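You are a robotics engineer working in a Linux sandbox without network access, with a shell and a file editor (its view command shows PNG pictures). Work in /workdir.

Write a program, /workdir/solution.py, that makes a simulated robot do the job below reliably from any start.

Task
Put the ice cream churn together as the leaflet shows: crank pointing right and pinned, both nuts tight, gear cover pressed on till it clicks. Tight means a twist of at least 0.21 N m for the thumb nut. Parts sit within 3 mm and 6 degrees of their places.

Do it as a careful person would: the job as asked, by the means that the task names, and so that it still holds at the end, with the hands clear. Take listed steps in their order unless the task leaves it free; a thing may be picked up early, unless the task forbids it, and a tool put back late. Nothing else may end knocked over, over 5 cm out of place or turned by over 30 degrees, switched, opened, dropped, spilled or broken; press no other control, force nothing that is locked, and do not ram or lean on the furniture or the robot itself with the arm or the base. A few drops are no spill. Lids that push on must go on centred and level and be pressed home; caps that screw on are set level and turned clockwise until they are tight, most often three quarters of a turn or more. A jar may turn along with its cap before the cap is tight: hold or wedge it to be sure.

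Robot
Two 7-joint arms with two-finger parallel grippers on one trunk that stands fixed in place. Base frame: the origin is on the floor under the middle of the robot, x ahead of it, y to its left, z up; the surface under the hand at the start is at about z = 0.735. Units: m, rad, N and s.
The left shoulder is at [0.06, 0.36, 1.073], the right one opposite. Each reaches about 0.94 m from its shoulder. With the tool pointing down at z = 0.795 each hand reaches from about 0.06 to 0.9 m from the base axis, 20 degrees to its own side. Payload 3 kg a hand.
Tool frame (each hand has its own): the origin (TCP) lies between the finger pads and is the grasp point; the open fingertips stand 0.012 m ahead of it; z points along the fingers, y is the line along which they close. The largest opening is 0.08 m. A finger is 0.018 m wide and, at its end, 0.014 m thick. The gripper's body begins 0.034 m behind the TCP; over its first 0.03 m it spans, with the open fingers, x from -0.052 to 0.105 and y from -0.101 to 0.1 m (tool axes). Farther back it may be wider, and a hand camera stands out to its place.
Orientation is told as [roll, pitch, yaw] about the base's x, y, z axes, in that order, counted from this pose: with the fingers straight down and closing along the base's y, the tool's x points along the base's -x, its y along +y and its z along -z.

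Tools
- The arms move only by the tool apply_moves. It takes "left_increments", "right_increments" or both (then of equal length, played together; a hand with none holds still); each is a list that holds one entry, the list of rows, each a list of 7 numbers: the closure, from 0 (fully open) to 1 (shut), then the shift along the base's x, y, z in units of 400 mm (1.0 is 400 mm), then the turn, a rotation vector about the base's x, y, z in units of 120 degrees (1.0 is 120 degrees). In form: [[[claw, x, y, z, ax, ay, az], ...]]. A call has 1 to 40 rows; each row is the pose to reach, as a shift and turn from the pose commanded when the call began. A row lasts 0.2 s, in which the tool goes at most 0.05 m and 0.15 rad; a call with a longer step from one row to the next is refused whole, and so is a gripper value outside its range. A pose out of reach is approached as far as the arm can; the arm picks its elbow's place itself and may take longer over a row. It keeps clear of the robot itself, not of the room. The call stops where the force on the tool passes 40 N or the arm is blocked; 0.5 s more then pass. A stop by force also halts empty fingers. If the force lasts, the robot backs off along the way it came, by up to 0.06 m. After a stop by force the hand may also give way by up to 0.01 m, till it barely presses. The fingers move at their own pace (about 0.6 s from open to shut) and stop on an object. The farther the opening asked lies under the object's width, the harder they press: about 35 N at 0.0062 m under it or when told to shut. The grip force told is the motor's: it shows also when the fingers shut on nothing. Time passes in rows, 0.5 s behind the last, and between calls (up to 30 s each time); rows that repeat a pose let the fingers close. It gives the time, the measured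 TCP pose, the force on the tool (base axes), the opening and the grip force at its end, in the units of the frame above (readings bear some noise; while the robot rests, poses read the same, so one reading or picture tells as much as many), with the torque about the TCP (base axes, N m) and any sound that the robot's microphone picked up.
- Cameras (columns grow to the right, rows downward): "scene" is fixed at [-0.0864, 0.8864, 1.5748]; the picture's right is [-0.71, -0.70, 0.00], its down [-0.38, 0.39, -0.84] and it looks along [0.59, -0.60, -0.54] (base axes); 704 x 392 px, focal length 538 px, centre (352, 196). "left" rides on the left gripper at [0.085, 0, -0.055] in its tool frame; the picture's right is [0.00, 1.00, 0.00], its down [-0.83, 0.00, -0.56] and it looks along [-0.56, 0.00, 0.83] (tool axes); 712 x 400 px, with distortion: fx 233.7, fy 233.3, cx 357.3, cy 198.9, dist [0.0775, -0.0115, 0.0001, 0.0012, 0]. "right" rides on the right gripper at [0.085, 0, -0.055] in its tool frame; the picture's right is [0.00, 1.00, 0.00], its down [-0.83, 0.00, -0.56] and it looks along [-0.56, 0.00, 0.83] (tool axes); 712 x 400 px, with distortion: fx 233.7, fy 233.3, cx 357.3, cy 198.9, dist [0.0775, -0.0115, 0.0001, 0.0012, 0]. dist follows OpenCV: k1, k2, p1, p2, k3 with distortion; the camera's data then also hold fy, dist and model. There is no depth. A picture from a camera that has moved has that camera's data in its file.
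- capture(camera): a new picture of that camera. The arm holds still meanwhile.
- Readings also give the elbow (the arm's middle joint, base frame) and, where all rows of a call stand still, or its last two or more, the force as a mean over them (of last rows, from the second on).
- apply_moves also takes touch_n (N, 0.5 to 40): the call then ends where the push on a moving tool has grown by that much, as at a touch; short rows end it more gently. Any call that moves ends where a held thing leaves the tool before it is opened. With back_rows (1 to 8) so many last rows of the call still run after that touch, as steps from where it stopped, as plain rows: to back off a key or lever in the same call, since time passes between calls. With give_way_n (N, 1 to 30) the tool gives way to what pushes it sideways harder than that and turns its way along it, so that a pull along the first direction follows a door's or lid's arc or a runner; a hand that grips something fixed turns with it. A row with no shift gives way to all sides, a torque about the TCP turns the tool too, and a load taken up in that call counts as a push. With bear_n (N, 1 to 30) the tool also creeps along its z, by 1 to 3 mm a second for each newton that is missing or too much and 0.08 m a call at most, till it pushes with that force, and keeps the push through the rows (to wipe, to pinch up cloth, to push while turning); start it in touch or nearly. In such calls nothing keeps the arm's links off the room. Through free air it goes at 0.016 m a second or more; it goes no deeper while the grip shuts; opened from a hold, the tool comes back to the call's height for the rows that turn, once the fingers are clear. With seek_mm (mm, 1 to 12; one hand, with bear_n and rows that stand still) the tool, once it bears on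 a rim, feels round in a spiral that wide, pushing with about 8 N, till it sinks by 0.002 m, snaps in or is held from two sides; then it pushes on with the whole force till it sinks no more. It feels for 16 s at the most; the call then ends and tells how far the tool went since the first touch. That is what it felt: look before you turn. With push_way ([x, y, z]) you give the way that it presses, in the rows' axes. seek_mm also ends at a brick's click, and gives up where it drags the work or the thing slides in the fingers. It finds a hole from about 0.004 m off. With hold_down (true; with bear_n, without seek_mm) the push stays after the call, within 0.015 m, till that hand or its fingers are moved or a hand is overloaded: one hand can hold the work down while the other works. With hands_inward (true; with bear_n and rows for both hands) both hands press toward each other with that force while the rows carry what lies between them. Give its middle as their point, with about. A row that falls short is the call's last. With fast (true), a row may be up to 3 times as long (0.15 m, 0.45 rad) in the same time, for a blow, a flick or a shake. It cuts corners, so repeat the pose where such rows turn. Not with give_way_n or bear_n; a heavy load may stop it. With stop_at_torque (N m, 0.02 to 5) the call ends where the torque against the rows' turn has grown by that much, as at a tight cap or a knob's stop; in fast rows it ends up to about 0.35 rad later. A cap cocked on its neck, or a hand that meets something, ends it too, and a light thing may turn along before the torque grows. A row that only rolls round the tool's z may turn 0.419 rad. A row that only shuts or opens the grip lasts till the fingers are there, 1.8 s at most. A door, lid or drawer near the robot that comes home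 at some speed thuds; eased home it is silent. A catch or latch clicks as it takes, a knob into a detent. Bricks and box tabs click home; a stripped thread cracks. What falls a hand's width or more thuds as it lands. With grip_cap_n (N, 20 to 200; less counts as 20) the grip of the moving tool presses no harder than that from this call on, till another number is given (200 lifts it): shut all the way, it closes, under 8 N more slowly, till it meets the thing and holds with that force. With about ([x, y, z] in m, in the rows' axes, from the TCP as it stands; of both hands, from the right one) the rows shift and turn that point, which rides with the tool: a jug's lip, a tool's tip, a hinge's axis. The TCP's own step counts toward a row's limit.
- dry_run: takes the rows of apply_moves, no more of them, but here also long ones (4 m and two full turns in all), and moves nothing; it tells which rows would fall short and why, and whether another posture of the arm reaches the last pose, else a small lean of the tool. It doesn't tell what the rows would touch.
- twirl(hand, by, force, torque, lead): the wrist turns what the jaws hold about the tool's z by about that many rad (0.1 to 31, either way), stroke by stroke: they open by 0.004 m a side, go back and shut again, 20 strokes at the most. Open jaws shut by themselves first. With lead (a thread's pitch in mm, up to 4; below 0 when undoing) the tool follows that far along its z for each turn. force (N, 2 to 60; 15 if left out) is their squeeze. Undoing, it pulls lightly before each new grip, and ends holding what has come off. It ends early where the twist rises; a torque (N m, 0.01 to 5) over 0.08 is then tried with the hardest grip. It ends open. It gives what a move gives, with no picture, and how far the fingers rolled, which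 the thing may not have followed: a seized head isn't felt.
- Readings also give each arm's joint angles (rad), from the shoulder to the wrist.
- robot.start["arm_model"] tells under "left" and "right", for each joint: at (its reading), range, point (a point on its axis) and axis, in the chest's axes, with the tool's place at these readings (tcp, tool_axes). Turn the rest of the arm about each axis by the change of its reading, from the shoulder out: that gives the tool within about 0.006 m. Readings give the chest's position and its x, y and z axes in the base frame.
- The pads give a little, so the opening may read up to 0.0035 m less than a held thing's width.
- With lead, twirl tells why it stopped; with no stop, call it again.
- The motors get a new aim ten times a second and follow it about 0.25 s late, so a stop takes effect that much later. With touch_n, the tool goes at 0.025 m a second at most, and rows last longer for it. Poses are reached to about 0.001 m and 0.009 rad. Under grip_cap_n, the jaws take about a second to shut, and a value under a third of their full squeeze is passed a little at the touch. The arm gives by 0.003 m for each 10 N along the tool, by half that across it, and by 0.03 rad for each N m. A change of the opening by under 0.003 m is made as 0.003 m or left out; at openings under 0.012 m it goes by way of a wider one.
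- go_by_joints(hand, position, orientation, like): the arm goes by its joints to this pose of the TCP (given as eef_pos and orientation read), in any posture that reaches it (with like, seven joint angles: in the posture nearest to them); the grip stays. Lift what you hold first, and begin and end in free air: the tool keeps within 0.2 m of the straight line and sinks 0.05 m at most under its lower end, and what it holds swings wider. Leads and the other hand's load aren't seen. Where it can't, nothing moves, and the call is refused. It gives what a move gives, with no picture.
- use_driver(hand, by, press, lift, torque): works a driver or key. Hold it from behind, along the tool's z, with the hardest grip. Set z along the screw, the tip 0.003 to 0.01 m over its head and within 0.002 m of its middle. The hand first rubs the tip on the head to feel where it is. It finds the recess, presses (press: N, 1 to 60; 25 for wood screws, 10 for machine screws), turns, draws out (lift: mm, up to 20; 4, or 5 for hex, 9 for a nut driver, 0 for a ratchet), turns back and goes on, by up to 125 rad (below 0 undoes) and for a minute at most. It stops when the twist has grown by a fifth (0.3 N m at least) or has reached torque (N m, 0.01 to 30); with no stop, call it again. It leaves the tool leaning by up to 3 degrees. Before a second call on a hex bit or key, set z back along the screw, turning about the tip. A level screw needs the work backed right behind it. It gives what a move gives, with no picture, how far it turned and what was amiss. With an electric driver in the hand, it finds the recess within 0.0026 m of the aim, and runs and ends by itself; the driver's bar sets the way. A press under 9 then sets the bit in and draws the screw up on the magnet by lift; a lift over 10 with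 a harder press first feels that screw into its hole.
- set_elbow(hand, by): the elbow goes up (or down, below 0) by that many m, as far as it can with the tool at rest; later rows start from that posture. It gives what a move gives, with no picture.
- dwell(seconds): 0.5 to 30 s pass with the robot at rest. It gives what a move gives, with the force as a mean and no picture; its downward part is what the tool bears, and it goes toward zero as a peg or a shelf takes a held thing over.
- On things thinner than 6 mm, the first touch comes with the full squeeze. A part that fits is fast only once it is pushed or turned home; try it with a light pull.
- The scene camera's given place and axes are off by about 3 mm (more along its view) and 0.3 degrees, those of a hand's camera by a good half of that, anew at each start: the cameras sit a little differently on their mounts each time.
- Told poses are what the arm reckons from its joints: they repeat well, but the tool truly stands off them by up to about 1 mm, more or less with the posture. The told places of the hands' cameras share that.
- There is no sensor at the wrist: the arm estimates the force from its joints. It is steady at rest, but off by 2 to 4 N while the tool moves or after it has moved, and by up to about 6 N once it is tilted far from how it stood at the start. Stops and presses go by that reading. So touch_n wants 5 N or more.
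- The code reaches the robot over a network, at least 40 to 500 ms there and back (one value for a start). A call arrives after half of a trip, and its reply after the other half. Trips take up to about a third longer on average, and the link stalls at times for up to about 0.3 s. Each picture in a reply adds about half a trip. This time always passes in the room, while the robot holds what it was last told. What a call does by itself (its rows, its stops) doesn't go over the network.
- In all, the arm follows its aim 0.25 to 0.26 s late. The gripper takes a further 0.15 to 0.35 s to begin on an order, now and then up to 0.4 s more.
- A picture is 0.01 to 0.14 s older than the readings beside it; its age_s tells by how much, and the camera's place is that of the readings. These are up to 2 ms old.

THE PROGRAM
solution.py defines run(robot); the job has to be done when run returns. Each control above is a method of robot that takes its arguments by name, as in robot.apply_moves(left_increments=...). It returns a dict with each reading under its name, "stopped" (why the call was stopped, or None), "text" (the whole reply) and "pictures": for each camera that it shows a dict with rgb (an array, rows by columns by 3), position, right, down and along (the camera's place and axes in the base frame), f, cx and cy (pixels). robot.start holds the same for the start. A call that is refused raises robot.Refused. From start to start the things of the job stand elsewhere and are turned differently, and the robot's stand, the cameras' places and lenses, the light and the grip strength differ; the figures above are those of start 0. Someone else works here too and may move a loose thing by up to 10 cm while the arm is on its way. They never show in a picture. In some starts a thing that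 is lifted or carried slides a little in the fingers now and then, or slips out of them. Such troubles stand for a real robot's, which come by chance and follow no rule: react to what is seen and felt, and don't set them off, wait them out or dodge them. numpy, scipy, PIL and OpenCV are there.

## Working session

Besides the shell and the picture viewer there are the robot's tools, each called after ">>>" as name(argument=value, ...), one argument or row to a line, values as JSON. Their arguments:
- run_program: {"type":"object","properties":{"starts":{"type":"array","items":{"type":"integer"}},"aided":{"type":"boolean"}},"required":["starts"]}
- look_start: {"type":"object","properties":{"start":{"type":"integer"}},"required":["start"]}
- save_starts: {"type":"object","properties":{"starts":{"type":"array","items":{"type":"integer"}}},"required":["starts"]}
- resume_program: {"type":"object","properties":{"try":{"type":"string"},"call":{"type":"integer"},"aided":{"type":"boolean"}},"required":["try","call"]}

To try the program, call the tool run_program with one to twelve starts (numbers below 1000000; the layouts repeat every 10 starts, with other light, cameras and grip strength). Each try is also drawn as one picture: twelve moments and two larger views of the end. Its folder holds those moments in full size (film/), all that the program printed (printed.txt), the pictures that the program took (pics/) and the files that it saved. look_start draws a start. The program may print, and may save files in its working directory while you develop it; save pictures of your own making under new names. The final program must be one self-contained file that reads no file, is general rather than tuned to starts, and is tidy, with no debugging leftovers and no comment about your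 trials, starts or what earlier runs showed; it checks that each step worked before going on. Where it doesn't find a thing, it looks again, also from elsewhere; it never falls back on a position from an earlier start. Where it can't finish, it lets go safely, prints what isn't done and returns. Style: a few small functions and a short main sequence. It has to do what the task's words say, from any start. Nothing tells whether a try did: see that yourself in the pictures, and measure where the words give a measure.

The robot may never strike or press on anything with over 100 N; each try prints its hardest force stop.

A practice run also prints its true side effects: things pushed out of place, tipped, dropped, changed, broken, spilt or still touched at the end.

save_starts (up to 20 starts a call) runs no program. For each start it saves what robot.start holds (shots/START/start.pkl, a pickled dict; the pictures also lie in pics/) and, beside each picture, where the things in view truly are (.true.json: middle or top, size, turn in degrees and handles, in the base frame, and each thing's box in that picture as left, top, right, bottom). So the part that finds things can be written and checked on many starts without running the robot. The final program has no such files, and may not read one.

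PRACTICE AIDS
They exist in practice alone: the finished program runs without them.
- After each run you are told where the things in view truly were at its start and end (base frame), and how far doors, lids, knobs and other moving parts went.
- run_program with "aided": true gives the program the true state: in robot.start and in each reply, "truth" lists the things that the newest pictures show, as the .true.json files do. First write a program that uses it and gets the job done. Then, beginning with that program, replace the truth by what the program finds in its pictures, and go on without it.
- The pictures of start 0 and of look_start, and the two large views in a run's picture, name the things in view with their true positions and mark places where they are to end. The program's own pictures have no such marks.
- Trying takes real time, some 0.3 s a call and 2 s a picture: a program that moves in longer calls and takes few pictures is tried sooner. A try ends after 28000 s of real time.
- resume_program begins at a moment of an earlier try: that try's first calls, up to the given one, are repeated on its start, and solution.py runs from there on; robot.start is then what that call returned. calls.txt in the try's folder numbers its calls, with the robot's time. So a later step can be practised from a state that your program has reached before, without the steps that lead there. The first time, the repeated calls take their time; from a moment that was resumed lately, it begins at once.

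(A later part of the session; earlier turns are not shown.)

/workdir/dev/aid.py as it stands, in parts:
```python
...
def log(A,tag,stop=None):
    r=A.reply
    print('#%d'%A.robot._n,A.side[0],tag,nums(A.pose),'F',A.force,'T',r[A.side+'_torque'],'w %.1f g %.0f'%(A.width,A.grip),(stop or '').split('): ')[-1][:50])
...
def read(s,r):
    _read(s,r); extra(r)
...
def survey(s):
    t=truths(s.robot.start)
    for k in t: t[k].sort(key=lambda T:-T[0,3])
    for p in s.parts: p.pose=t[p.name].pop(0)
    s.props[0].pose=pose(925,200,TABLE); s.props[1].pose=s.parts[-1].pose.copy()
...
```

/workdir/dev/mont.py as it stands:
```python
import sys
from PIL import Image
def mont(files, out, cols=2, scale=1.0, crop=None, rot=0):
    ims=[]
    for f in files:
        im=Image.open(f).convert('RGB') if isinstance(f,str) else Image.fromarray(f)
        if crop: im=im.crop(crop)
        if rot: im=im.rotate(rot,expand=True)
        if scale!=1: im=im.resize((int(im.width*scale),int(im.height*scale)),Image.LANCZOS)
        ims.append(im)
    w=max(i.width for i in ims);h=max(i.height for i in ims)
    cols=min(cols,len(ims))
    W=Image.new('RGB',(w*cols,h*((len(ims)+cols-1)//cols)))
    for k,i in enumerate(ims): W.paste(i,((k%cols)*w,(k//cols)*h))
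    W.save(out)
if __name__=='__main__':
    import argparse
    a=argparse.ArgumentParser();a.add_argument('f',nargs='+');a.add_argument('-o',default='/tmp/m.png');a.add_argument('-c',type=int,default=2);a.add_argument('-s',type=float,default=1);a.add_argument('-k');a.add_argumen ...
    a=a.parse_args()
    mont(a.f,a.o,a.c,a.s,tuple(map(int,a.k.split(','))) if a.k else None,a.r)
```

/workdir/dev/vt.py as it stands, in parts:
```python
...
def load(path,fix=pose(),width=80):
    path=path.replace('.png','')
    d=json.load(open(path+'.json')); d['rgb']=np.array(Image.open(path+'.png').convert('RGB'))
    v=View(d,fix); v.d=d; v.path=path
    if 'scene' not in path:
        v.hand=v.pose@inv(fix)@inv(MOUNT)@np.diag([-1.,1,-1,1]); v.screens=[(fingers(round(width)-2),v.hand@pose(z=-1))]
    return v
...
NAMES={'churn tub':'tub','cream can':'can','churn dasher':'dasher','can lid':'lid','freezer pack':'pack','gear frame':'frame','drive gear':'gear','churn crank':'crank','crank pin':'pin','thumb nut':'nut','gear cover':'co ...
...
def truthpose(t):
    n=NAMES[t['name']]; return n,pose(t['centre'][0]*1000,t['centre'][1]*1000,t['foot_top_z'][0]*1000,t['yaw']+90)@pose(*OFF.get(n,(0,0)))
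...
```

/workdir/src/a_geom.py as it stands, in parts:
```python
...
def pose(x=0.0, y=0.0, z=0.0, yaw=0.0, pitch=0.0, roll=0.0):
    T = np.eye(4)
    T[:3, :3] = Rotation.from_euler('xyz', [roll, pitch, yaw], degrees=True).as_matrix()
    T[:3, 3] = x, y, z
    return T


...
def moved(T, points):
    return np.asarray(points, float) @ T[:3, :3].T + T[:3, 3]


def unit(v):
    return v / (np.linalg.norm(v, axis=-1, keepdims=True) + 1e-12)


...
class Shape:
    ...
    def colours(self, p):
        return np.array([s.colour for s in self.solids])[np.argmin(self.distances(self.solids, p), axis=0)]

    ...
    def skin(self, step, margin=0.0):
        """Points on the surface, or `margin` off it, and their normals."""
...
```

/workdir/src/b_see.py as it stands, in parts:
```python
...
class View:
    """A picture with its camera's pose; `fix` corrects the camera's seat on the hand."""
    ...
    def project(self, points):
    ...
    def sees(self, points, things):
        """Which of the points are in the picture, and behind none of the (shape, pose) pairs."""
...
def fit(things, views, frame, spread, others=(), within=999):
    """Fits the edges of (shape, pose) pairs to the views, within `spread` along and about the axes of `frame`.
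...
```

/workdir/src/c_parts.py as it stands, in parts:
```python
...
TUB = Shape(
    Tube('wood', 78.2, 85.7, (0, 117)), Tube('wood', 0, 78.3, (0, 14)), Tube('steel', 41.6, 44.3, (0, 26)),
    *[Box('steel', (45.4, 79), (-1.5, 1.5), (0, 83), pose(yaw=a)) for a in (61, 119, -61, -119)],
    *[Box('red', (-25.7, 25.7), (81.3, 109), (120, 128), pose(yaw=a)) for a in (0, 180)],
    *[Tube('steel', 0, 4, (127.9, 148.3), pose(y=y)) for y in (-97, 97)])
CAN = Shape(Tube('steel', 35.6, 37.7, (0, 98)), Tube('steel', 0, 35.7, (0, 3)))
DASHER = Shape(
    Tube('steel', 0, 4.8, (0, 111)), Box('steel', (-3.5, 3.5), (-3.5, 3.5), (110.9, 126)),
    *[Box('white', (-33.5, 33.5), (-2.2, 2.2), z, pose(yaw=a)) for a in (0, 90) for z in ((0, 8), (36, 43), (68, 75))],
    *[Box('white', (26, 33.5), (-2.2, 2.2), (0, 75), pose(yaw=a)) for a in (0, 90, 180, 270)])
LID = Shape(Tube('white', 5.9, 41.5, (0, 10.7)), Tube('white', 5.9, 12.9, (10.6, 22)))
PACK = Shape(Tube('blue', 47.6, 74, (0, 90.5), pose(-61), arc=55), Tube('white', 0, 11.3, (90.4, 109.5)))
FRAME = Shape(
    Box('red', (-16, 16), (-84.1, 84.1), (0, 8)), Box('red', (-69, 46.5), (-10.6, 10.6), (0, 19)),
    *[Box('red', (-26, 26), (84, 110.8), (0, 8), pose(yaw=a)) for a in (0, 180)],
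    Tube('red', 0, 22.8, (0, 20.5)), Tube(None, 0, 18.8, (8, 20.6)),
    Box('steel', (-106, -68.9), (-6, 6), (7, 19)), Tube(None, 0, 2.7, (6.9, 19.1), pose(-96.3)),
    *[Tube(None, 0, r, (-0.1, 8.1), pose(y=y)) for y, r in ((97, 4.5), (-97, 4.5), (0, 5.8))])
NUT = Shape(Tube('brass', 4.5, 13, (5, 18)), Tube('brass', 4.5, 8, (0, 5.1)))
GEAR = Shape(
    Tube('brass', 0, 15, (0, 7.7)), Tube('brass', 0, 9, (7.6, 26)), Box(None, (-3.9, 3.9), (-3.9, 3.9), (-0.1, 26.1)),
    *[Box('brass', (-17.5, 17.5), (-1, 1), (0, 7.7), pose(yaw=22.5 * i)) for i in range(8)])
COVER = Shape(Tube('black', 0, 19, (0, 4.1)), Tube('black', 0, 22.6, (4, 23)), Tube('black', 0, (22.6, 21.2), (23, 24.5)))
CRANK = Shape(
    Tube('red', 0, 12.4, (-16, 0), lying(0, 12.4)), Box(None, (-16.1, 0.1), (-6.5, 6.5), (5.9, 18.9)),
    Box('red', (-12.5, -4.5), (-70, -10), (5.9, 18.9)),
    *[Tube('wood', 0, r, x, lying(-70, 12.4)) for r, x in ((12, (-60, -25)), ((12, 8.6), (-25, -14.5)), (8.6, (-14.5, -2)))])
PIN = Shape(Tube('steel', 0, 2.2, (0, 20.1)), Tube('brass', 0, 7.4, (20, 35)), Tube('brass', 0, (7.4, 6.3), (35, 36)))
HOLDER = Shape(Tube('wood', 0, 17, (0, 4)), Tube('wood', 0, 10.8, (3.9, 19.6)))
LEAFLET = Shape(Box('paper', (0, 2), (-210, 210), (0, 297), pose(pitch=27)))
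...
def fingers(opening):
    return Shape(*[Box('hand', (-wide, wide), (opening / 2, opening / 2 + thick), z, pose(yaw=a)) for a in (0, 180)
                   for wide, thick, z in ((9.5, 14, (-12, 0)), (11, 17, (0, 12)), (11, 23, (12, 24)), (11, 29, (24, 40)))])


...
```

>>> run_program(
  starts=[40,41,42,43,44,45,46,47,48,49],
  aided=true,
)

```text
start 40: the program ran to its end; ended at 14 s after 10 calls; force stops 0; side effects: none; picture: runs/020_start40/film.png
truly, at the start (base frame, m): churn tub middle [0.758, 0.097, 0.809], turned -91.0 degrees; cream can middle [0.848, 0.311, 0.784], turned -89.0 degrees; churn dasher middle [0.842, 0.416, 0.799], turned -92.0 degrees; can lid middle [0.733, 0.288, 0.746], turned -98.0 degrees; freezer pack middle [0.764, 0.411, 0.79], turned -91.0 degrees; freezer pack middle [0.691, 0.479, 0.79], turned -79.0 degrees; gear frame middle [0.888, -0.18, 0.745], turned -83.0 degrees; drive gear middle [0.749, -0.131, 0.748], turned -114.0 degrees; churn crank middle [0.679, -0.13, 0.747], turned -90.0 degrees; crank pin middle [0.625, -0.065, 0.753], turned -90.0 degrees; thumb nut middle [0.584, 0.264, 0.744], turned -58.0 degrees; thumb nut middle [0.608, 0.167, 0.744], turned -79.0 degrees; gear cover middle [0.714, -0.258, 0.747], turned -123.0 degrees
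truly, at the end (base frame, m): churn tub middle [0.758, 0.097, 0.809], turned -91.0 degrees; cream can middle [0.848, 0.311, 0.784], turned -89.0 degrees; churn dasher middle [0.842, 0.416, 0.799], turned -92.0 degrees; can lid middle [0.733, 0.288, 0.746], turned -98.0 degrees; freezer pack middle [0.764, 0.411, 0.79], turned -91.0 degrees; freezer pack middle [0.691, 0.479, 0.79], turned -79.0 degrees; gear frame middle [0.888, -0.18, 0.745], turned -83.0 degrees; drive gear middle [0.749, -0.131, 0.748], turned -114.0 degrees; churn crank middle [0.679, -0.13, 0.747], turned -90.0 degrees; crank pin middle [0.625, -0.065, 0.753], turned -90.0 degrees; thumb nut middle [0.584, 0.264, 0.744], turned -58.0 degrees; thumb nut middle [0.608, 0.167, 0.744], turned -79.0 degrees; gear cover middle [0.714, -0.258, 0.747], turned -123.0 degrees

start 41: the program ran to its end; ended at 17 s after 10 calls; force stops 0; side effects: none; picture: runs/020_start41/film.png
truly, at the start (base frame, m): churn tub middle [0.803, 0.095, 0.809], turned -94.0 degrees; cream can middle [0.873, 0.312, 0.784], turned -98.0 degrees; churn dasher middle [0.848, 0.432, 0.799], turned -117.0 degrees; can lid middle [0.719, 0.303, 0.746], turned -73.0 degrees; freezer pack middle [0.723, 0.439, 0.79], turned -95.0 degrees; freezer pack middle [0.605, 0.427, 0.79], turned -92.0 degrees; gear frame middle [0.873, -0.204, 0.745], turned -87.0 degrees; drive gear middle [0.719, -0.26, 0.748], turned -81.0 degrees; churn crank middle [0.719, -0.149, 0.747], turned -70.0 degrees; crank pin middle [0.625, -0.065, 0.753], turned -90.0 degrees; thumb nut middle [0.62, 0.324, 0.744], turned -102.0 degrees; thumb nut middle [0.588, 0.141, 0.744], turned -73.0 degrees; gear cover middle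 [0.652, -0.286, 0.747], turned -57.0 degrees
truly, at the end (base frame, m): churn tub middle [0.803, 0.095, 0.809], turned -94.0 degrees; cream can middle [0.873, 0.312, 0.784], turned -98.0 degrees; churn dasher middle [0.848, 0.432, 0.799], turned -117.0 degrees; can lid middle [0.719, 0.303, 0.746], turned -73.0 degrees; freezer pack middle [0.723, 0.439, 0.79], turned -95.0 degrees; freezer pack middle [0.605, 0.427, 0.79], turned -92.0 degrees; gear frame middle [0.873, -0.204, 0.745], turned -87.0 degrees; drive gear middle [0.719, -0.26, 0.748], turned -81.0 degrees; churn crank middle [0.719, -0.149, 0.747], turned -70.0 degrees; crank pin middle [0.625, -0.065, 0.753], turned -90.0 degrees; thumb nut middle [0.62, 0.324, 0.744], turned -102.0 degrees; thumb nut middle [0.588, 0.141, 0.744], turned -73.0 degrees; gear cover middle [0.652, -0.286, 0.747], turned -57.0 degrees

start 42: the program ran to its end; ended at 16 s after 10 calls; force stops 0; side effects: none; picture: runs/020_start42/film.png
truly, at the start (base frame, m): churn tub middle [0.826, 0.109, 0.809], turned -95.0 degrees; cream can middle [0.848, 0.301, 0.784], turned -90.0 degrees; churn dasher middle [0.842, 0.451, 0.799], turned -92.0 degrees; can lid middle [0.745, 0.285, 0.746], turned -90.0 degrees; freezer pack middle [0.762, 0.405, 0.79], turned -92.0 degrees; freezer pack middle [0.68, 0.405, 0.79], turned -91.0 degrees; gear frame middle [0.872, -0.189, 0.745], turned -72.0 degrees; drive gear middle [0.716, -0.272, 0.748], turned -94.0 degrees; churn crank middle [0.677, -0.15, 0.747], turned -107.0 degrees; crank pin middle [0.625, -0.065, 0.753], turned -90.0 degrees; thumb nut middle [0.589, 0.329, 0.744], turned -111.0 degrees; thumb nut middle [0.642, 0.127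, 0.744], turned -63.0 degrees; gear cover middle [0.641, -0.278, 0.747], turned -60.0 degrees
truly, at the end (base frame, m): churn tub middle [0.826, 0.109, 0.809], turned -95.0 degrees; cream can middle [0.848, 0.301, 0.784], turned -90.0 degrees; churn dasher middle [0.842, 0.451, 0.799], turned -92.0 degrees; can lid middle [0.745, 0.285, 0.746], turned -90.0 degrees; freezer pack middle [0.762, 0.405, 0.79], turned -92.0 degrees; freezer pack middle [0.68, 0.405, 0.79], turned -91.0 degrees; gear frame middle [0.872, -0.189, 0.745], turned -72.0 degrees; drive gear middle [0.716, -0.272, 0.748], turned -94.0 degrees; churn crank middle [0.677, -0.15, 0.747], turned -107.0 degrees; crank pin middle [0.625, -0.065, 0.753], turned -90.0 degrees; thumb nut middle [0.589, 0.329, 0.744], turned -111.0 degrees; thumb nut middle [0.642, 0.127, 0.744], turned -63.0 degrees; gear cover middle [0.641, -0.278, 0.747], turned -60.0 degrees

start 43: the program ran to its end; ended at 17 s after 10 calls; force stops 0; side effects: none; picture: runs/020_start43/film.png
truly, at the start (base frame, m): churn tub middle [0.811, 0.107, 0.809], turned -87.0 degrees; cream can middle [0.849, 0.307, 0.784], turned -103.0 degrees; churn dasher middle [0.838, 0.414, 0.799], turned -94.0 degrees; can lid middle [0.733, 0.304, 0.746], turned -111.0 degrees; freezer pack middle [0.752, 0.45, 0.79], turned -101.0 degrees; freezer pack middle [0.608, 0.426, 0.79], turned -87.0 degrees; gear frame middle [0.894, -0.142, 0.745], turned -85.0 degrees; drive gear middle [0.707, -0.264, 0.748], turned -77.0 degrees; churn crank middle [0.723, -0.138, 0.747], turned -108.0 degrees; crank pin middle [0.625, -0.065, 0.753], turned -90.0 degrees; thumb nut middle [0.574, 0.191, 0.744],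 turned -96.0 degrees; thumb nut middle [0.68, 0.179, 0.744], turned -118.0 degrees; gear cover middle [0.6, -0.22, 0.747], turned -59.0 degrees
truly, at the end (base frame, m): churn tub middle [0.811, 0.107, 0.809], turned -87.0 degrees; cream can middle [0.849, 0.307, 0.784], turned -103.0 degrees; churn dasher middle [0.838, 0.414, 0.799], turned -94.0 degrees; can lid middle [0.733, 0.304, 0.746], turned -111.0 degrees; freezer pack middle [0.752, 0.45, 0.79], turned -101.0 degrees; freezer pack middle [0.608, 0.426, 0.79], turned -87.0 degrees; gear frame middle [0.894, -0.142, 0.745], turned -85.0 degrees; drive gear middle [0.707, -0.264, 0.748], turned -77.0 degrees; churn crank middle [0.723, -0.138, 0.747], turned -108.0 degrees; crank pin middle [0.625, -0.065, 0.753], turned -90.0 degrees; thumb nut middle [0.574, 0.191, 0.744], turned -96.0 degrees; thumb nut middle [0.68, 0.179, 0.744], turned -118.0 degrees; gear cover middle [0.6, -0.22, 0.747], turned -59.0 degrees; leaflet middle [1.101, 0.041, 0.868], turned -90.0 degrees

start 44: the program ran to its end; ended at 16 s after 10 calls; force stops 0; side effects: none; picture: runs/020_start44/film.png
truly, at the start (base frame, m): churn tub middle [0.759, 0.11, 0.809], turned -93.0 degrees; cream can middle [0.874, 0.291, 0.784], turned -111.0 degrees; churn dasher middle [0.864, 0.406, 0.799], turned -97.0 degrees; can lid middle [0.723, 0.325, 0.746], turned -97.0 degrees; freezer pack middle [0.745, 0.451, 0.79], turned -94.0 degrees; freezer pack middle [0.641, 0.463, 0.79], turned -65.0 degrees; gear frame middle [0.86, -0.161, 0.745], turned -103.0 degrees; drive gear middle [0.706, -0.281, 0.748], turned -108.0 degrees; churn crank middle [0.621, -0.136, 0.747], turned -88.0 degrees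; crank pin middle [0.625, -0.065, 0.753], turned -90.0 degrees; thumb nut middle [0.603, 0.309, 0.744], turned -89.0 degrees; thumb nut middle [0.602, 0.237, 0.744], turned -81.0 degrees; gear cover middle [0.62, -0.256, 0.747], turned -70.0 degrees
truly, at the end (base frame, m): churn tub middle [0.759, 0.11, 0.809], turned -93.0 degrees; cream can middle [0.874, 0.291, 0.784], turned -111.0 degrees; churn dasher middle [0.864, 0.406, 0.799], turned -97.0 degrees; can lid middle [0.723, 0.325, 0.746], turned -97.0 degrees; freezer pack middle [0.745, 0.451, 0.79], turned -94.0 degrees; freezer pack middle [0.641, 0.463, 0.79], turned -65.0 degrees; gear frame middle [0.86, -0.161, 0.745], turned -103.0 degrees; drive gear middle [0.706, -0.281, 0.748], turned -108.0 degrees; churn crank middle [0.621, -0.136, 0.747], turned -88.0 degrees; crank pin middle [0.625, -0.065, 0.753], turned -90.0 degrees; thumb nut middle [0.602, 0.237, 0.744], turned -81.0 degrees; gear cover middle [0.62, -0.256, 0.747], turned -70.0 degrees

start 45: the program ran to its end; ended at 16 s after 10 calls; force stops 0; side effects: none; picture: runs/020_start45/film.png
truly, at the start (base frame, m): churn tub middle [0.776, 0.085, 0.809], turned -92.0 degrees; cream can middle [0.859, 0.271, 0.784], turned -111.0 degrees; churn dasher middle [0.967, 0.362, 0.799], turned -79.0 degrees; can lid middle [0.73, 0.304, 0.746], turned -69.0 degrees; freezer pack middle [0.768, 0.451, 0.79], turned -91.0 degrees; freezer pack middle [0.685, 0.481, 0.79], turned -75.0 degrees; gear frame middle [0.839, -0.173, 0.745], turned -86.0 degrees; drive gear middle [0.716, -0.247, 0.748], turned -98.0 degrees; churn crank middle [0.633, -0.142, 0.747], turned -75.0 degrees; crank pin middle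 [0.625, -0.065, 0.753], turned -90.0 degrees; thumb nut middle [0.63, 0.305, 0.744], turned -71.0 degrees; thumb nut middle [0.633, 0.139, 0.744], turned -112.0 degrees; gear cover middle [0.611, -0.279, 0.747], turned -124.0 degrees
truly, at the end (base frame, m): churn tub middle [0.776, 0.085, 0.809], turned -92.0 degrees; cream can middle [0.859, 0.271, 0.784], turned -111.0 degrees; churn dasher middle [0.967, 0.362, 0.799], turned -79.0 degrees; can lid middle [0.73, 0.304, 0.746], turned -69.0 degrees; freezer pack middle [0.768, 0.451, 0.79], turned -91.0 degrees; freezer pack middle [0.685, 0.481, 0.79], turned -75.0 degrees; gear frame middle [0.839, -0.173, 0.745], turned -86.0 degrees; drive gear middle [0.716, -0.247, 0.748], turned -98.0 degrees; thumb nut middle [0.63, 0.305, 0.744], turned -71.0 degrees; thumb nut middle [0.633, 0.139, 0.744], turned -112.0 degrees; leaflet middle [1.058, 0.039, 0.868], turned -95.0 degrees

start 46: the program ran to its end; ended at 16 s after 10 calls; force stops 0; side effects: none; picture: runs/020_start46/film.png
truly, at the start (base frame, m): churn tub middle [0.794, 0.099, 0.809], turned -77.0 degrees; cream can middle [0.848, 0.31, 0.784], turned -78.0 degrees; churn dasher middle [0.852, 0.445, 0.799], turned -87.0 degrees; can lid middle [0.741, 0.308, 0.746], turned -86.0 degrees; freezer pack middle [0.732, 0.433, 0.79], turned -92.0 degrees; freezer pack middle [0.626, 0.418, 0.79], turned -97.0 degrees; gear frame middle [0.864, -0.181, 0.745], turned -88.0 degrees; drive gear middle [0.737, -0.299, 0.748], turned -65.0 degrees; churn crank middle [0.716, -0.099, 0.747], turned -93.0 degrees; crank pin middle [0.625, -0.065, 0.753], turned -90.0 degrees; thumb nut middle [0.578, 0.266, 0.744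], turned -108.0 degrees; thumb nut middle [0.602, 0.158, 0.744], turned -118.0 degrees; gear cover middle [0.613, -0.209, 0.747], turned -77.0 degrees
truly, at the end (base frame, m): churn tub middle [0.794, 0.099, 0.809], turned -77.0 degrees; cream can middle [0.848, 0.31, 0.784], turned -78.0 degrees; churn dasher middle [0.852, 0.445, 0.799], turned -87.0 degrees; can lid middle [0.741, 0.308, 0.746], turned -86.0 degrees; freezer pack middle [0.732, 0.433, 0.79], turned -92.0 degrees; freezer pack middle [0.626, 0.418, 0.79], turned -97.0 degrees; gear frame middle [0.864, -0.181, 0.745], turned -88.0 degrees; drive gear middle [0.737, -0.299, 0.748], turned -65.0 degrees; churn crank middle [0.716, -0.099, 0.747], turned -93.0 degrees; crank pin middle [0.625, -0.065, 0.753], turned -90.0 degrees; thumb nut middle [0.578, 0.266, 0.744], turned -108.0 degrees; thumb nut middle [0.602, 0.158, 0.744], turned -118.0 degrees; gear cover middle [0.613, -0.209, 0.747], turned -77.0 degrees

start 47: the program ran to its end; ended at 14 s after 10 calls; force stops 0; side effects: none; picture: runs/020_start47/film.png
truly, at the start (base frame, m): churn tub middle [0.791, 0.083, 0.809], turned -93.0 degrees; cream can middle [0.879, 0.286, 0.784], turned -102.0 degrees; churn dasher middle [0.865, 0.417, 0.799], turned -107.0 degrees; can lid middle [0.74, 0.284, 0.746], turned -113.0 degrees; freezer pack middle [0.742, 0.455, 0.79], turned -108.0 degrees; freezer pack middle [0.638, 0.457, 0.79], turned -103.0 degrees; gear frame middle [0.866, -0.203, 0.745], turned -87.0 degrees; drive gear middle [0.704, -0.244, 0.748], turned -90.0 degrees; churn crank middle [0.688, -0.158, 0.747], turned -86.0 degrees; crank pin middle [0.625, -0.065, 0.753], turned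 -90.0 degrees; thumb nut middle [0.649, 0.335, 0.744], turned -91.0 degrees; thumb nut middle [0.66, 0.155, 0.744], turned -56.0 degrees; gear cover middle [0.608, -0.281, 0.747], turned -97.0 degrees
truly, at the end (base frame, m): churn tub middle [0.791, 0.083, 0.809], turned -93.0 degrees; cream can middle [0.879, 0.286, 0.784], turned -102.0 degrees; churn dasher middle [0.865, 0.417, 0.799], turned -107.0 degrees; can lid middle [0.74, 0.284, 0.746], turned -113.0 degrees; freezer pack middle [0.742, 0.455, 0.79], turned -108.0 degrees; freezer pack middle [0.638, 0.457, 0.79], turned -103.0 degrees; gear frame middle [0.866, -0.203, 0.745], turned -87.0 degrees; drive gear middle [0.704, -0.244, 0.748], turned -90.0 degrees; churn crank middle [0.688, -0.158, 0.747], turned -86.0 degrees; crank pin middle [0.625, -0.065, 0.753], turned -90.0 degrees; thumb nut middle [0.649, 0.335, 0.744], turned -91.0 degrees; thumb nut middle [0.66, 0.155, 0.744], turned -56.0 degrees; gear cover middle [0.608, -0.281, 0.747], turned -97.0 degrees

start 48: the program ran to its end; ended at 14 s after 10 calls; force stops 0; side effects: none; picture: runs/020_start48/film.png
truly, at the start (base frame, m): churn tub middle [0.78, 0.097, 0.809], turned -82.0 degrees; cream can middle [0.845, 0.28, 0.784], turned -92.0 degrees; churn dasher middle [0.856, 0.41, 0.799], turned -104.0 degrees; can lid middle [0.745, 0.285, 0.746], turned -90.0 degrees; freezer pack middle [0.772, 0.439, 0.79], turned -93.0 degrees; freezer pack middle [0.644, 0.401, 0.79], turned -106.0 degrees; gear frame middle [0.861, -0.168, 0.745], turned -91.0 degrees; drive gear middle [0.74, -0.267, 0.748], turned -69.0 degrees; churn crank middle [0.686, -0.129, 0.747], turned -89.0 degrees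; crank pin middle [0.625, -0.065, 0.753], turned -90.0 degrees; thumb nut middle [0.666, 0.297, 0.744], turned -86.0 degrees; thumb nut middle [0.621, 0.13, 0.744], turned -105.0 degrees; gear cover middle [0.594, -0.194, 0.747], turned -62.0 degrees
truly, at the end (base frame, m): churn tub middle [0.78, 0.097, 0.809], turned -82.0 degrees; cream can middle [0.845, 0.28, 0.784], turned -92.0 degrees; churn dasher middle [0.856, 0.41, 0.799], turned -104.0 degrees; can lid middle [0.745, 0.285, 0.746], turned -90.0 degrees; freezer pack middle [0.772, 0.439, 0.79], turned -93.0 degrees; freezer pack middle [0.644, 0.401, 0.79], turned -106.0 degrees; gear frame middle [0.861, -0.168, 0.745], turned -91.0 degrees; drive gear middle [0.74, -0.267, 0.748], turned -69.0 degrees; churn crank middle [0.686, -0.129, 0.747], turned -89.0 degrees; thumb nut middle [0.666, 0.297, 0.744], turned -86.0 degrees

start 49: the program ran to its end; ended at 15 s after 10 calls; force stops 0; side effects: none; picture: runs/020_start49/film.png
truly, at the start (base frame, m): churn tub middle [0.798, 0.107, 0.809], turned -97.0 degrees; cream can middle [0.855, 0.289, 0.784], turned -94.0 degrees; churn dasher middle [0.88, 0.419, 0.799], turned -85.0 degrees; can lid middle [0.756, 0.33, 0.746], turned -89.0 degrees; freezer pack middle [0.753, 0.457, 0.79], turned -75.0 degrees; freezer pack middle [0.649, 0.415, 0.79], turned -98.0 degrees; gear frame middle [0.884, -0.192, 0.745], turned -89.0 degrees; drive gear middle [0.748, -0.294, 0.748], turned -125.0 degrees; churn crank middle [0.748, -0.08, 0.747], turned -91.0 degrees; crank pin middle [0.625, -0.065, 0.753], turned -90.0 degrees; thumb nut middle [0.679, 0.305, 0.744], turned -92.0 degrees; thumb nut middle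 [0.655, 0.152, 0.744], turned -70.0 degrees; gear cover middle [0.641, -0.28, 0.747], turned -127.0 degrees
truly, at the end (base frame, m): churn tub middle [0.798, 0.107, 0.809], turned -97.0 degrees; cream can middle [0.855, 0.289, 0.784], turned -94.0 degrees; churn dasher middle [0.88, 0.419, 0.799], turned -85.0 degrees; can lid middle [0.756, 0.33, 0.746], turned -89.0 degrees; freezer pack middle [0.753, 0.457, 0.79], turned -75.0 degrees; freezer pack middle [0.649, 0.415, 0.79], turned -98.0 degrees; gear frame middle [0.884, -0.192, 0.745], turned -89.0 degrees; drive gear middle [0.748, -0.294, 0.748], turned -125.0 degrees; churn crank middle [0.748, -0.08, 0.747], turned -91.0 degrees; crank pin middle [0.625, -0.065, 0.753], turned -90.0 degrees; thumb nut middle [0.679, 0.305, 0.744], turned -92.0 degrees; gear cover middle [0.641, -0.28, 0.747], turned -127.0 degrees
```

```bash
cd /workdir; cat > dev/sv.py <<'EOF'
exec(open('/workdir/dev/vt.py').read())
def survey_data(n,run='020'):
    out,start=pickle.load(open(f'/workdir/runs/{run}_start{n}/survey.pkl','rb'))
    views=[View(pic,fix,[(fingers(round(w)-2),H@pose(z=-1))]) for side,H,fix,w,tr,pic in out]
    things={}
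    for tr in [start['truth']]+[o[4] for o in out]:
        for t in tr:
            if t['name'] in NAMES: things[(t['name'],tuple(t['centre']))]=truthpose(t)
    return views,list(things.values()),start
EOF
python3 - <<'EOF'
exec(open('/workdir/dev/sv.py').read())
v,t,s=survey_data(43)
mont([x.image.astype(np.uint8) for x in v],'/tmp/m.png',2)
ims=[]
for n in (40,41,42,44,45,46):
    v,t,s=survey_data(n); ims.append(v[n%2].image.astype(np.uint8))
mont(ims,'/tmp/m2.png',2)
EOF
```

```text
(no output)
```

View /tmp/m.png

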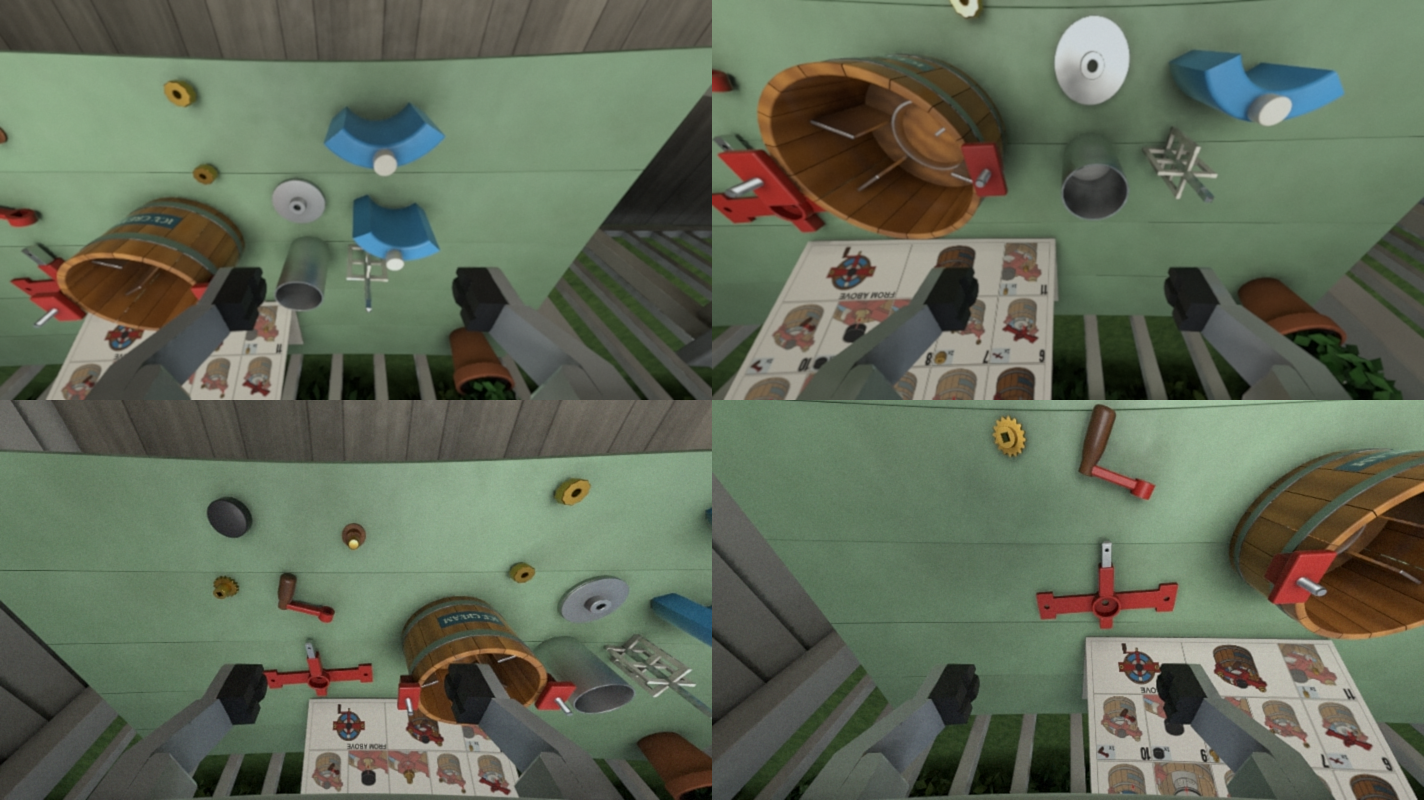

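View /tmp/m2.png

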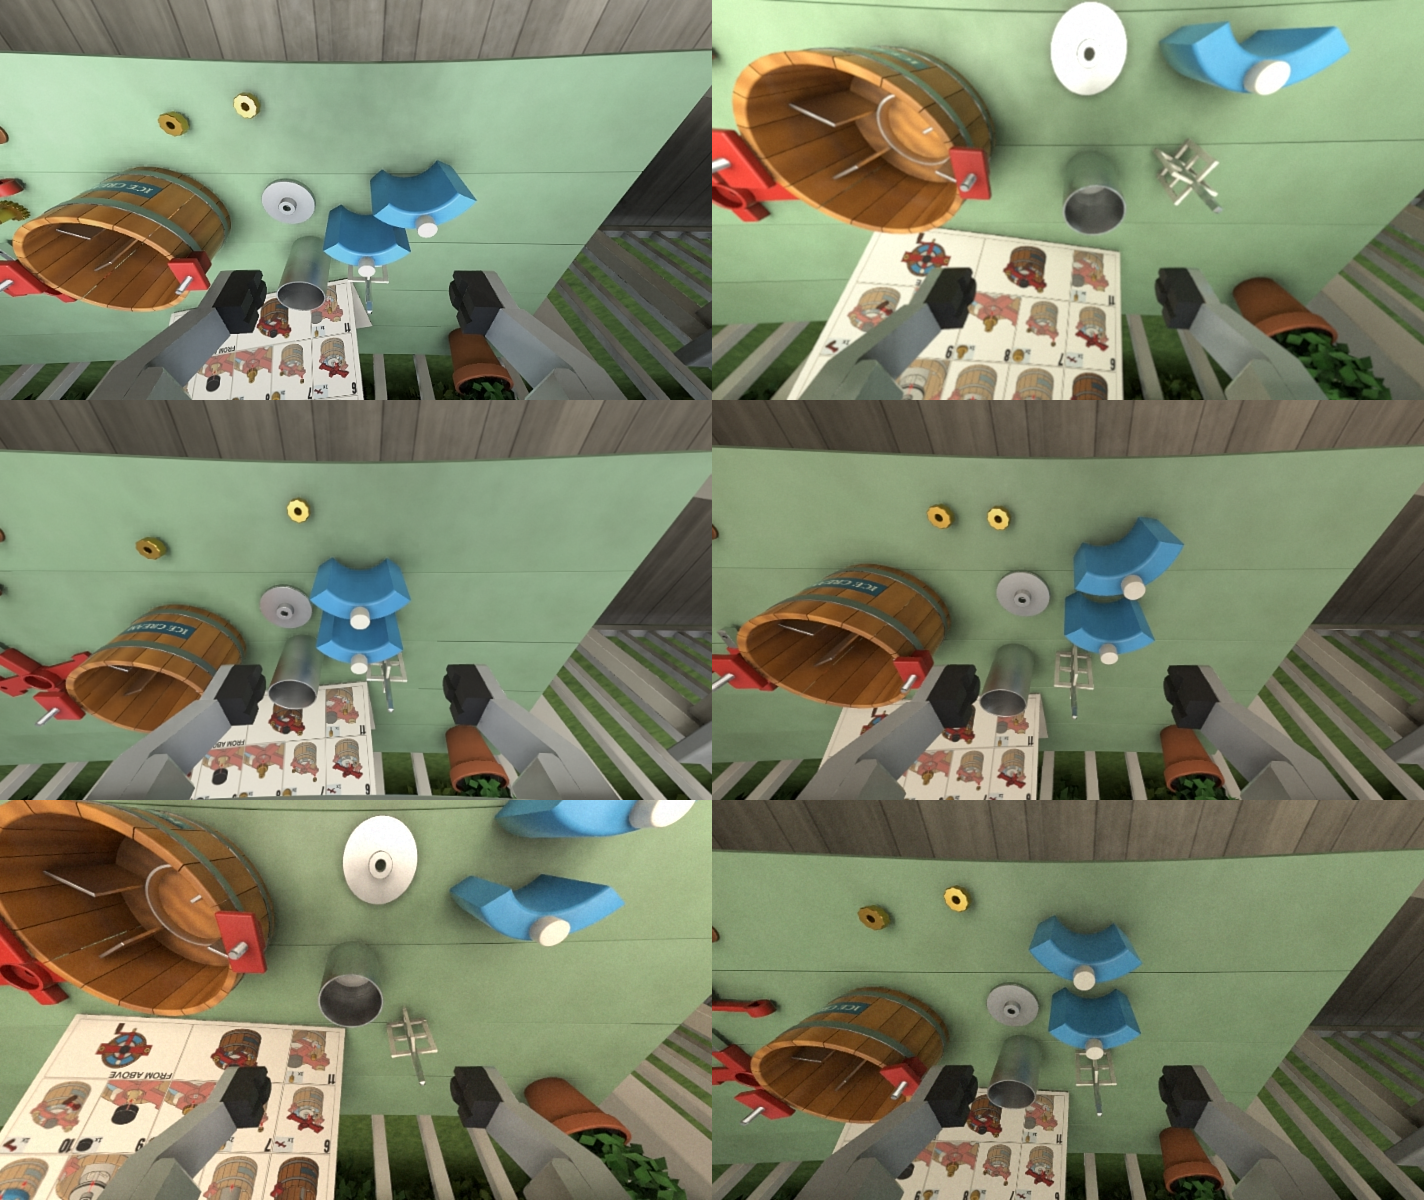

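```bash
cd /workdir; cat > dev/c1.py <<'EOF'
exec(open('/workdir/dev/sv.py').read())
SH=dict(tub=TUB,can=CAN,dasher=DASHER,lid=LID,pack=PACK,frame=FRAME,gear=GEAR,crank=CRANK,pin=PIN,nut=NUT,cover=COVER,leaflet=LEAFLET)
data={}
allposes={}
for n in range(40,50):
    views,things,start=survey_data(n)
    things=[[a,T] for a,T in things]
    bodies=lambda but=None:[(SH[a],T) for i,(a,T) in enumerate(things) if i!=but]+[(HOLDER,pose(625,-65,735))]
    for i,(a,T) in enumerate(things):
        if a=='leaflet': continue
        m,q=fit([(SH[a],T)],views,pose(*T[:3,3]),(1,1,0,0,0,1.5),bodies(i)); things[i][1]=m@T
    allposes[n]=things
    for v in views:
        g=np.stack(np.meshgrid(np.arange(530,900,6.),np.arange(-400,560,6.),[735.1]),-1).reshape(-1,3)
        g=g[v.sees(g,bodies())]
        samp=lambda p: cv2.remap(v.image,v.project(p)[None].astype(np.float32),None,cv2.INTER_LINEAR)[0]
        tc=samp(g); ref=np.median(np.log(tc+8),axis=0)
        data.setdefault('table',[]).append(np.log(tc+8)-ref)
        data.setdefault('_ref',[]).append(ref[None])
        for i,(sh,T) in enumerate(bodies()):
            if sh is LEAFLET: continue
            name=things[i][0] if i<len(things) else 'holder'
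            p,nr=sh.skin(2 if sh is not TUB else 5); col=sh.colours(p); P=moved(T,p); N=nr@T[:3,:3].T
            c=(unit(v.eye-P)*N).sum(1); k=(c>np.random.rand(len(c)))&(np.linalg.norm(P-v.eye,axis=1)<480)
            k[k]=v.sees(P[k]+0.3*N[k],bodies())
            if k.sum()<3: continue
            f=np.log(samp(P[k])+8)-ref
            inner=((p[:,:2]*nr[:,:2]).sum(1)<-10)|((nr[:,2]>0.9)&(p[:,2]<5))
            lab=np.where(inner&(name=='can'),'in',col)[k]
            for cc in set(lab): data.setdefault(name+':'+cc,[]).append(f[lab==cc])
data={k:np.vstack(v) for k,v in data.items()}
pickle.dump((data,allposes),open('/tmp/col.pkl','wb'))
EOF
time python3 dev/c1.py; python3 - <<'EOF'
import pickle,numpy as np,cv2
data,_=pickle.load(open('/tmp/col.pkl','rb'))
np.set_printoptions(precision=2,suppress=True)
r=data.pop('_ref'); print(np.exp(r).min(0),np.exp(r).max(0),(r[:,0]-r[:,1]).min(),(r[:,0]-r[:,1]).max(),(r[:,2]-r[:,1]).min(),(r[:,2]-r[:,1]).max())
tiles=[]
for k in sorted(data):
    f=data[k]; L=f[:,1]; a=f[:,0]-f[:,1]; b=f[:,2]-f[:,1]
    print(k,len(f),'L',np.percentile(L,[10,50,90]),'a',np.percentile(a,[10,50,90]),'b',np.percentile(b,[10,50,90]))
    t=[]
    for x,y,rx,ry in((a,b,(-1,2),(-1.5,1.5)),(a,L,(-1,2),(-2.2,0.8))):
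        h=np.histogram2d(y,x,120,[ry,rx])[0][::-1]; h=np.sqrt(h/h.max())
        im=cv2.cvtColor((255-255*h).astype(np.uint8),cv2.COLOR_GRAY2BGR); im[:,40]=(0,180,0); im[int(120*ry[1]/(ry[1]-ry[0]))]=(0,180,0); im[0]=im[:,0]=0
        t.append(im)
    t=np.hstack(t); cv2.putText(t,k,(3,115),0,0.45,(0,0,255)); tiles.append(t)
while len(tiles)%5: tiles.append(tiles[0]*0)
cv2.imwrite('/tmp/m.png',np.vstack([np.hstack(tiles[i:i+5]) for i in range(0,len(tiles),5)]))
EOF
```

```text
[108.84 123.26  91.93] [206.2  239.   184.61] -0.20104933 -0.08308077 -0.2951646 -0.16761541
can:in 21513 L [-0.96 -0.67 -0.21] a [0.12 0.15 0.17] b [0.16 0.18 0.2 ]
can:steel 25834 L [-0.52 -0.36 -0.21] a [-0.03  0.02  0.13] b [-0.02  0.03  0.17]
cover:black 5293 L [-1.26 -0.95 -0.6 ] a [0.02 0.16 0.19] b [0.02 0.19 0.23]
crank:red 6499 L [-1.43 -0.83 -0.33] a [0.53 0.95 1.19] b [-0.04  0.06  0.15]
crank:wood 7020 L [-1.04 -0.76 -0.47] a [0.24 0.45 0.52] b [-0.16 -0.05  0.06]
dasher:steel 4741 L [-0.44 -0.29 -0.07] a [0.   0.07 0.13] b [0.02 0.07 0.16]
dasher:white 12825 L [-0.35 -0.09  0.21] a [0.09 0.14 0.17] b [0.04 0.09 0.13]
frame:red 48848 L [-1.27 -0.87 -0.71] a [0.72 1.1  1.18] b [0.01 0.12 0.17]
frame:steel 3205 L [-0.45 -0.07  0.22] a [0.03 0.13 0.19] b [0.04 0.19 0.24]
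gear:brass 5904 L [-0.76 -0.35  0.31] a [0.14 0.32 0.44] b [-0.86 -0.46 -0.12]
holder:wood 2570 L [-0.94 -0.63 -0.38] a [0.21 0.45 0.54] b [-0.2  -0.07 -0.02]
lid:white 47801 L [-0.11  0.13  0.52] a [0.12 0.15 0.17] b [0.17 0.2  0.23]
nut:brass 9383 L [-0.53 -0.21  0.22] a [0.15 0.32 0.39] b [-0.71 -0.46 -0.21]
pack:blue 74450 L [-0.65 -0.32  0.09] a [-0.5  -0.4  -0.26] b [0.32 0.44 0.48]
pack:white 5196 L [-0.24  0.11  0.44] a [-0.08  0.14  0.18] b [0.14 0.17 0.34]
pin:brass 687 L [-0.8  -0.22  0.22] a [0.16 0.34 0.42] b [-0.55 -0.35 -0.1 ]
table 151935 L [-0.24  0.    0.13] a [-0.02  0.    0.03] b [-0.02  0.    0.03]
tub:red 2620 L [-1.31 -0.77 -0.51] a [0.76 1.08 1.23] b [-0.06  0.11  0.16]
tub:steel 3489 L [-1.18 -0.6  -0.07] a [0.24 0.47 0.56] b [-0.33 -0.12  0.16]
tub:wood 40392 L [-1.1  -0.69 -0.31] a [0.11 0.49 0.63] b [-0.52 -0.32  0.01]
real	0m24.900s
user	0m35.189s
sys	0m0.875s
```

View /tmp/m.png

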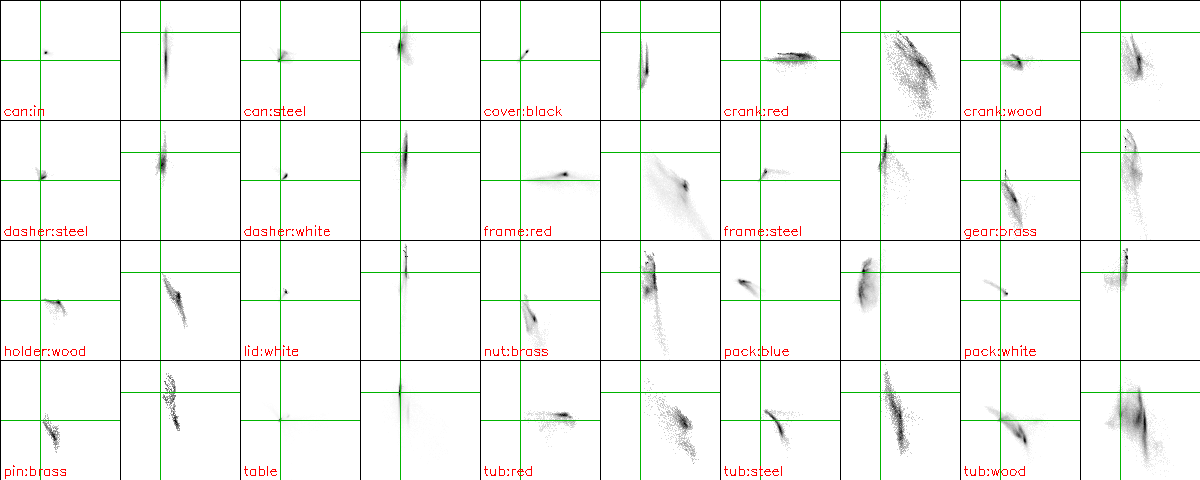

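```bash
cd /workdir; python3 - <<'EOF'
exec(open('/workdir/dev/sv.py').read())
np.set_printoptions(precision=2)
# table colour from start picture vs survey views; finger brightness
def tab(im):
    c=np.log(im.reshape(-1,3)+8.); k=(c[:,1]-c[:,0]>0.05)&(c[:,1]-c[:,2]>0.12)&(c[:,1]-c[:,2]<0.38)&(c[:,1]>np.log(80)); return np.median(c[k],0),k.mean()
for n in (40,41,42,43,44,45):
    v,t,s=survey_data(n)
    for side,vs in (('left',v[:2]),('right',v[2:])):
        ims=[s['pictures'][side]['rgb']]+[x.image for x in vs]
        r=[tab(i) for i in ims]
        print(n,side,[np.r_[x[0][0]-x[0][1],x[0][2]-x[0][1],x[0][1]] for x in r],[int(np.median(i[330:360,500:520])) for i in ims])
v,t,s=survey_data(43); im=v[3].image; ref=tab(im)[0]
for n in (40,41,43,45):
    v,t,s=survey_data(n); im=v[1].image; ref=tab(im)[0]; c=(np.log(im[255:290,150:320]+8)-ref).reshape(-1,3); c=np.median(c[c[:,1]>0],0); print('paper',c[0]-c[1],c[2]-c[1],c[1])
EOF
```

```text
40 left [array([-0.18, -0.19,  5.34]), array([-0.18, -0.18,  5.25], dtype=float32), array([-0.18, -0.18,  5.15], dtype=float32)] [122, 126, 122]
40 right [array([-0.14, -0.18,  5.42]), array([-0.14, -0.18,  5.34], dtype=float32), array([-0.16, -0.19,  5.24], dtype=float32)] [136, 119, 122]
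41 left [array([-0.16, -0.26,  5.42]), array([-0.16, -0.26,  5.26], dtype=float32), array([-0.16, -0.27,  5.21], dtype=float32)] [127, 122, 134]
41 right [array([-0.15, -0.25,  5.49]), array([-0.15, -0.26,  5.47], dtype=float32), array([-0.15, -0.26,  5.43], dtype=float32)] [131, 134, 141]
42 left [array([-0.16, -0.21,  5.09]), array([-0.16, -0.21,  5.14], dtype=float32), array([-0.16, -0.22,  5.05], dtype=float32)] [120, 131, 129]
42 right [array([-0.09, -0.26,  5.18]), array([-0.09, -0.27,  5.15], dtype=float32), array([-0.1 , -0.27,  5.15], dtype=float32)] [145, 137, 149]
43 left [array([-0.18, -0.22,  5.04]), array([-0.17, -0.2 ,  5.03], dtype=float32), array([-0.18, -0.23,  4.88], dtype=float32)] [90, 96, 88]
43 right [array([-0.18, -0.2 ,  5.  ]), array([-0.19, -0.21,  4.95], dtype=float32), array([-0.2 , -0.22,  4.88], dtype=float32)] [85, 83, 87]
44 left [array([-0.13, -0.27,  5.14]), array([-0.12, -0.26,  5.04], dtype=float32), array([-0.13, -0.28,  5.06], dtype=float32)] [122, 104, 116]
44 right [array([-0.16, -0.24,  5.14]), array([-0.16, -0.24,  5.  ], dtype=float32), array([-0.17, -0.25,  5.04], dtype=float32)] [122, 105, 116]
45 left [array([-0.1 , -0.29,  5.2 ]), array([-0.09, -0.28,  5.15], dtype=float32), array([-0.1, -0.3,  5.1], dtype=float32)] [112, 113, 122]
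45 right [array([-0.14, -0.23,  5.06]), array([-0.14, -0.24,  5.05], dtype=float32), array([-0.16, -0.25,  4.99], dtype=float32)] [106, 114, 112]
paper 0.18525362 0.1342516 0.28043032
paper 0.17544031 0.15403652 0.31596708
paper 0.20504999 0.15119076 0.27625322
paper 0.19076109 0.1497035 0.32947922
```

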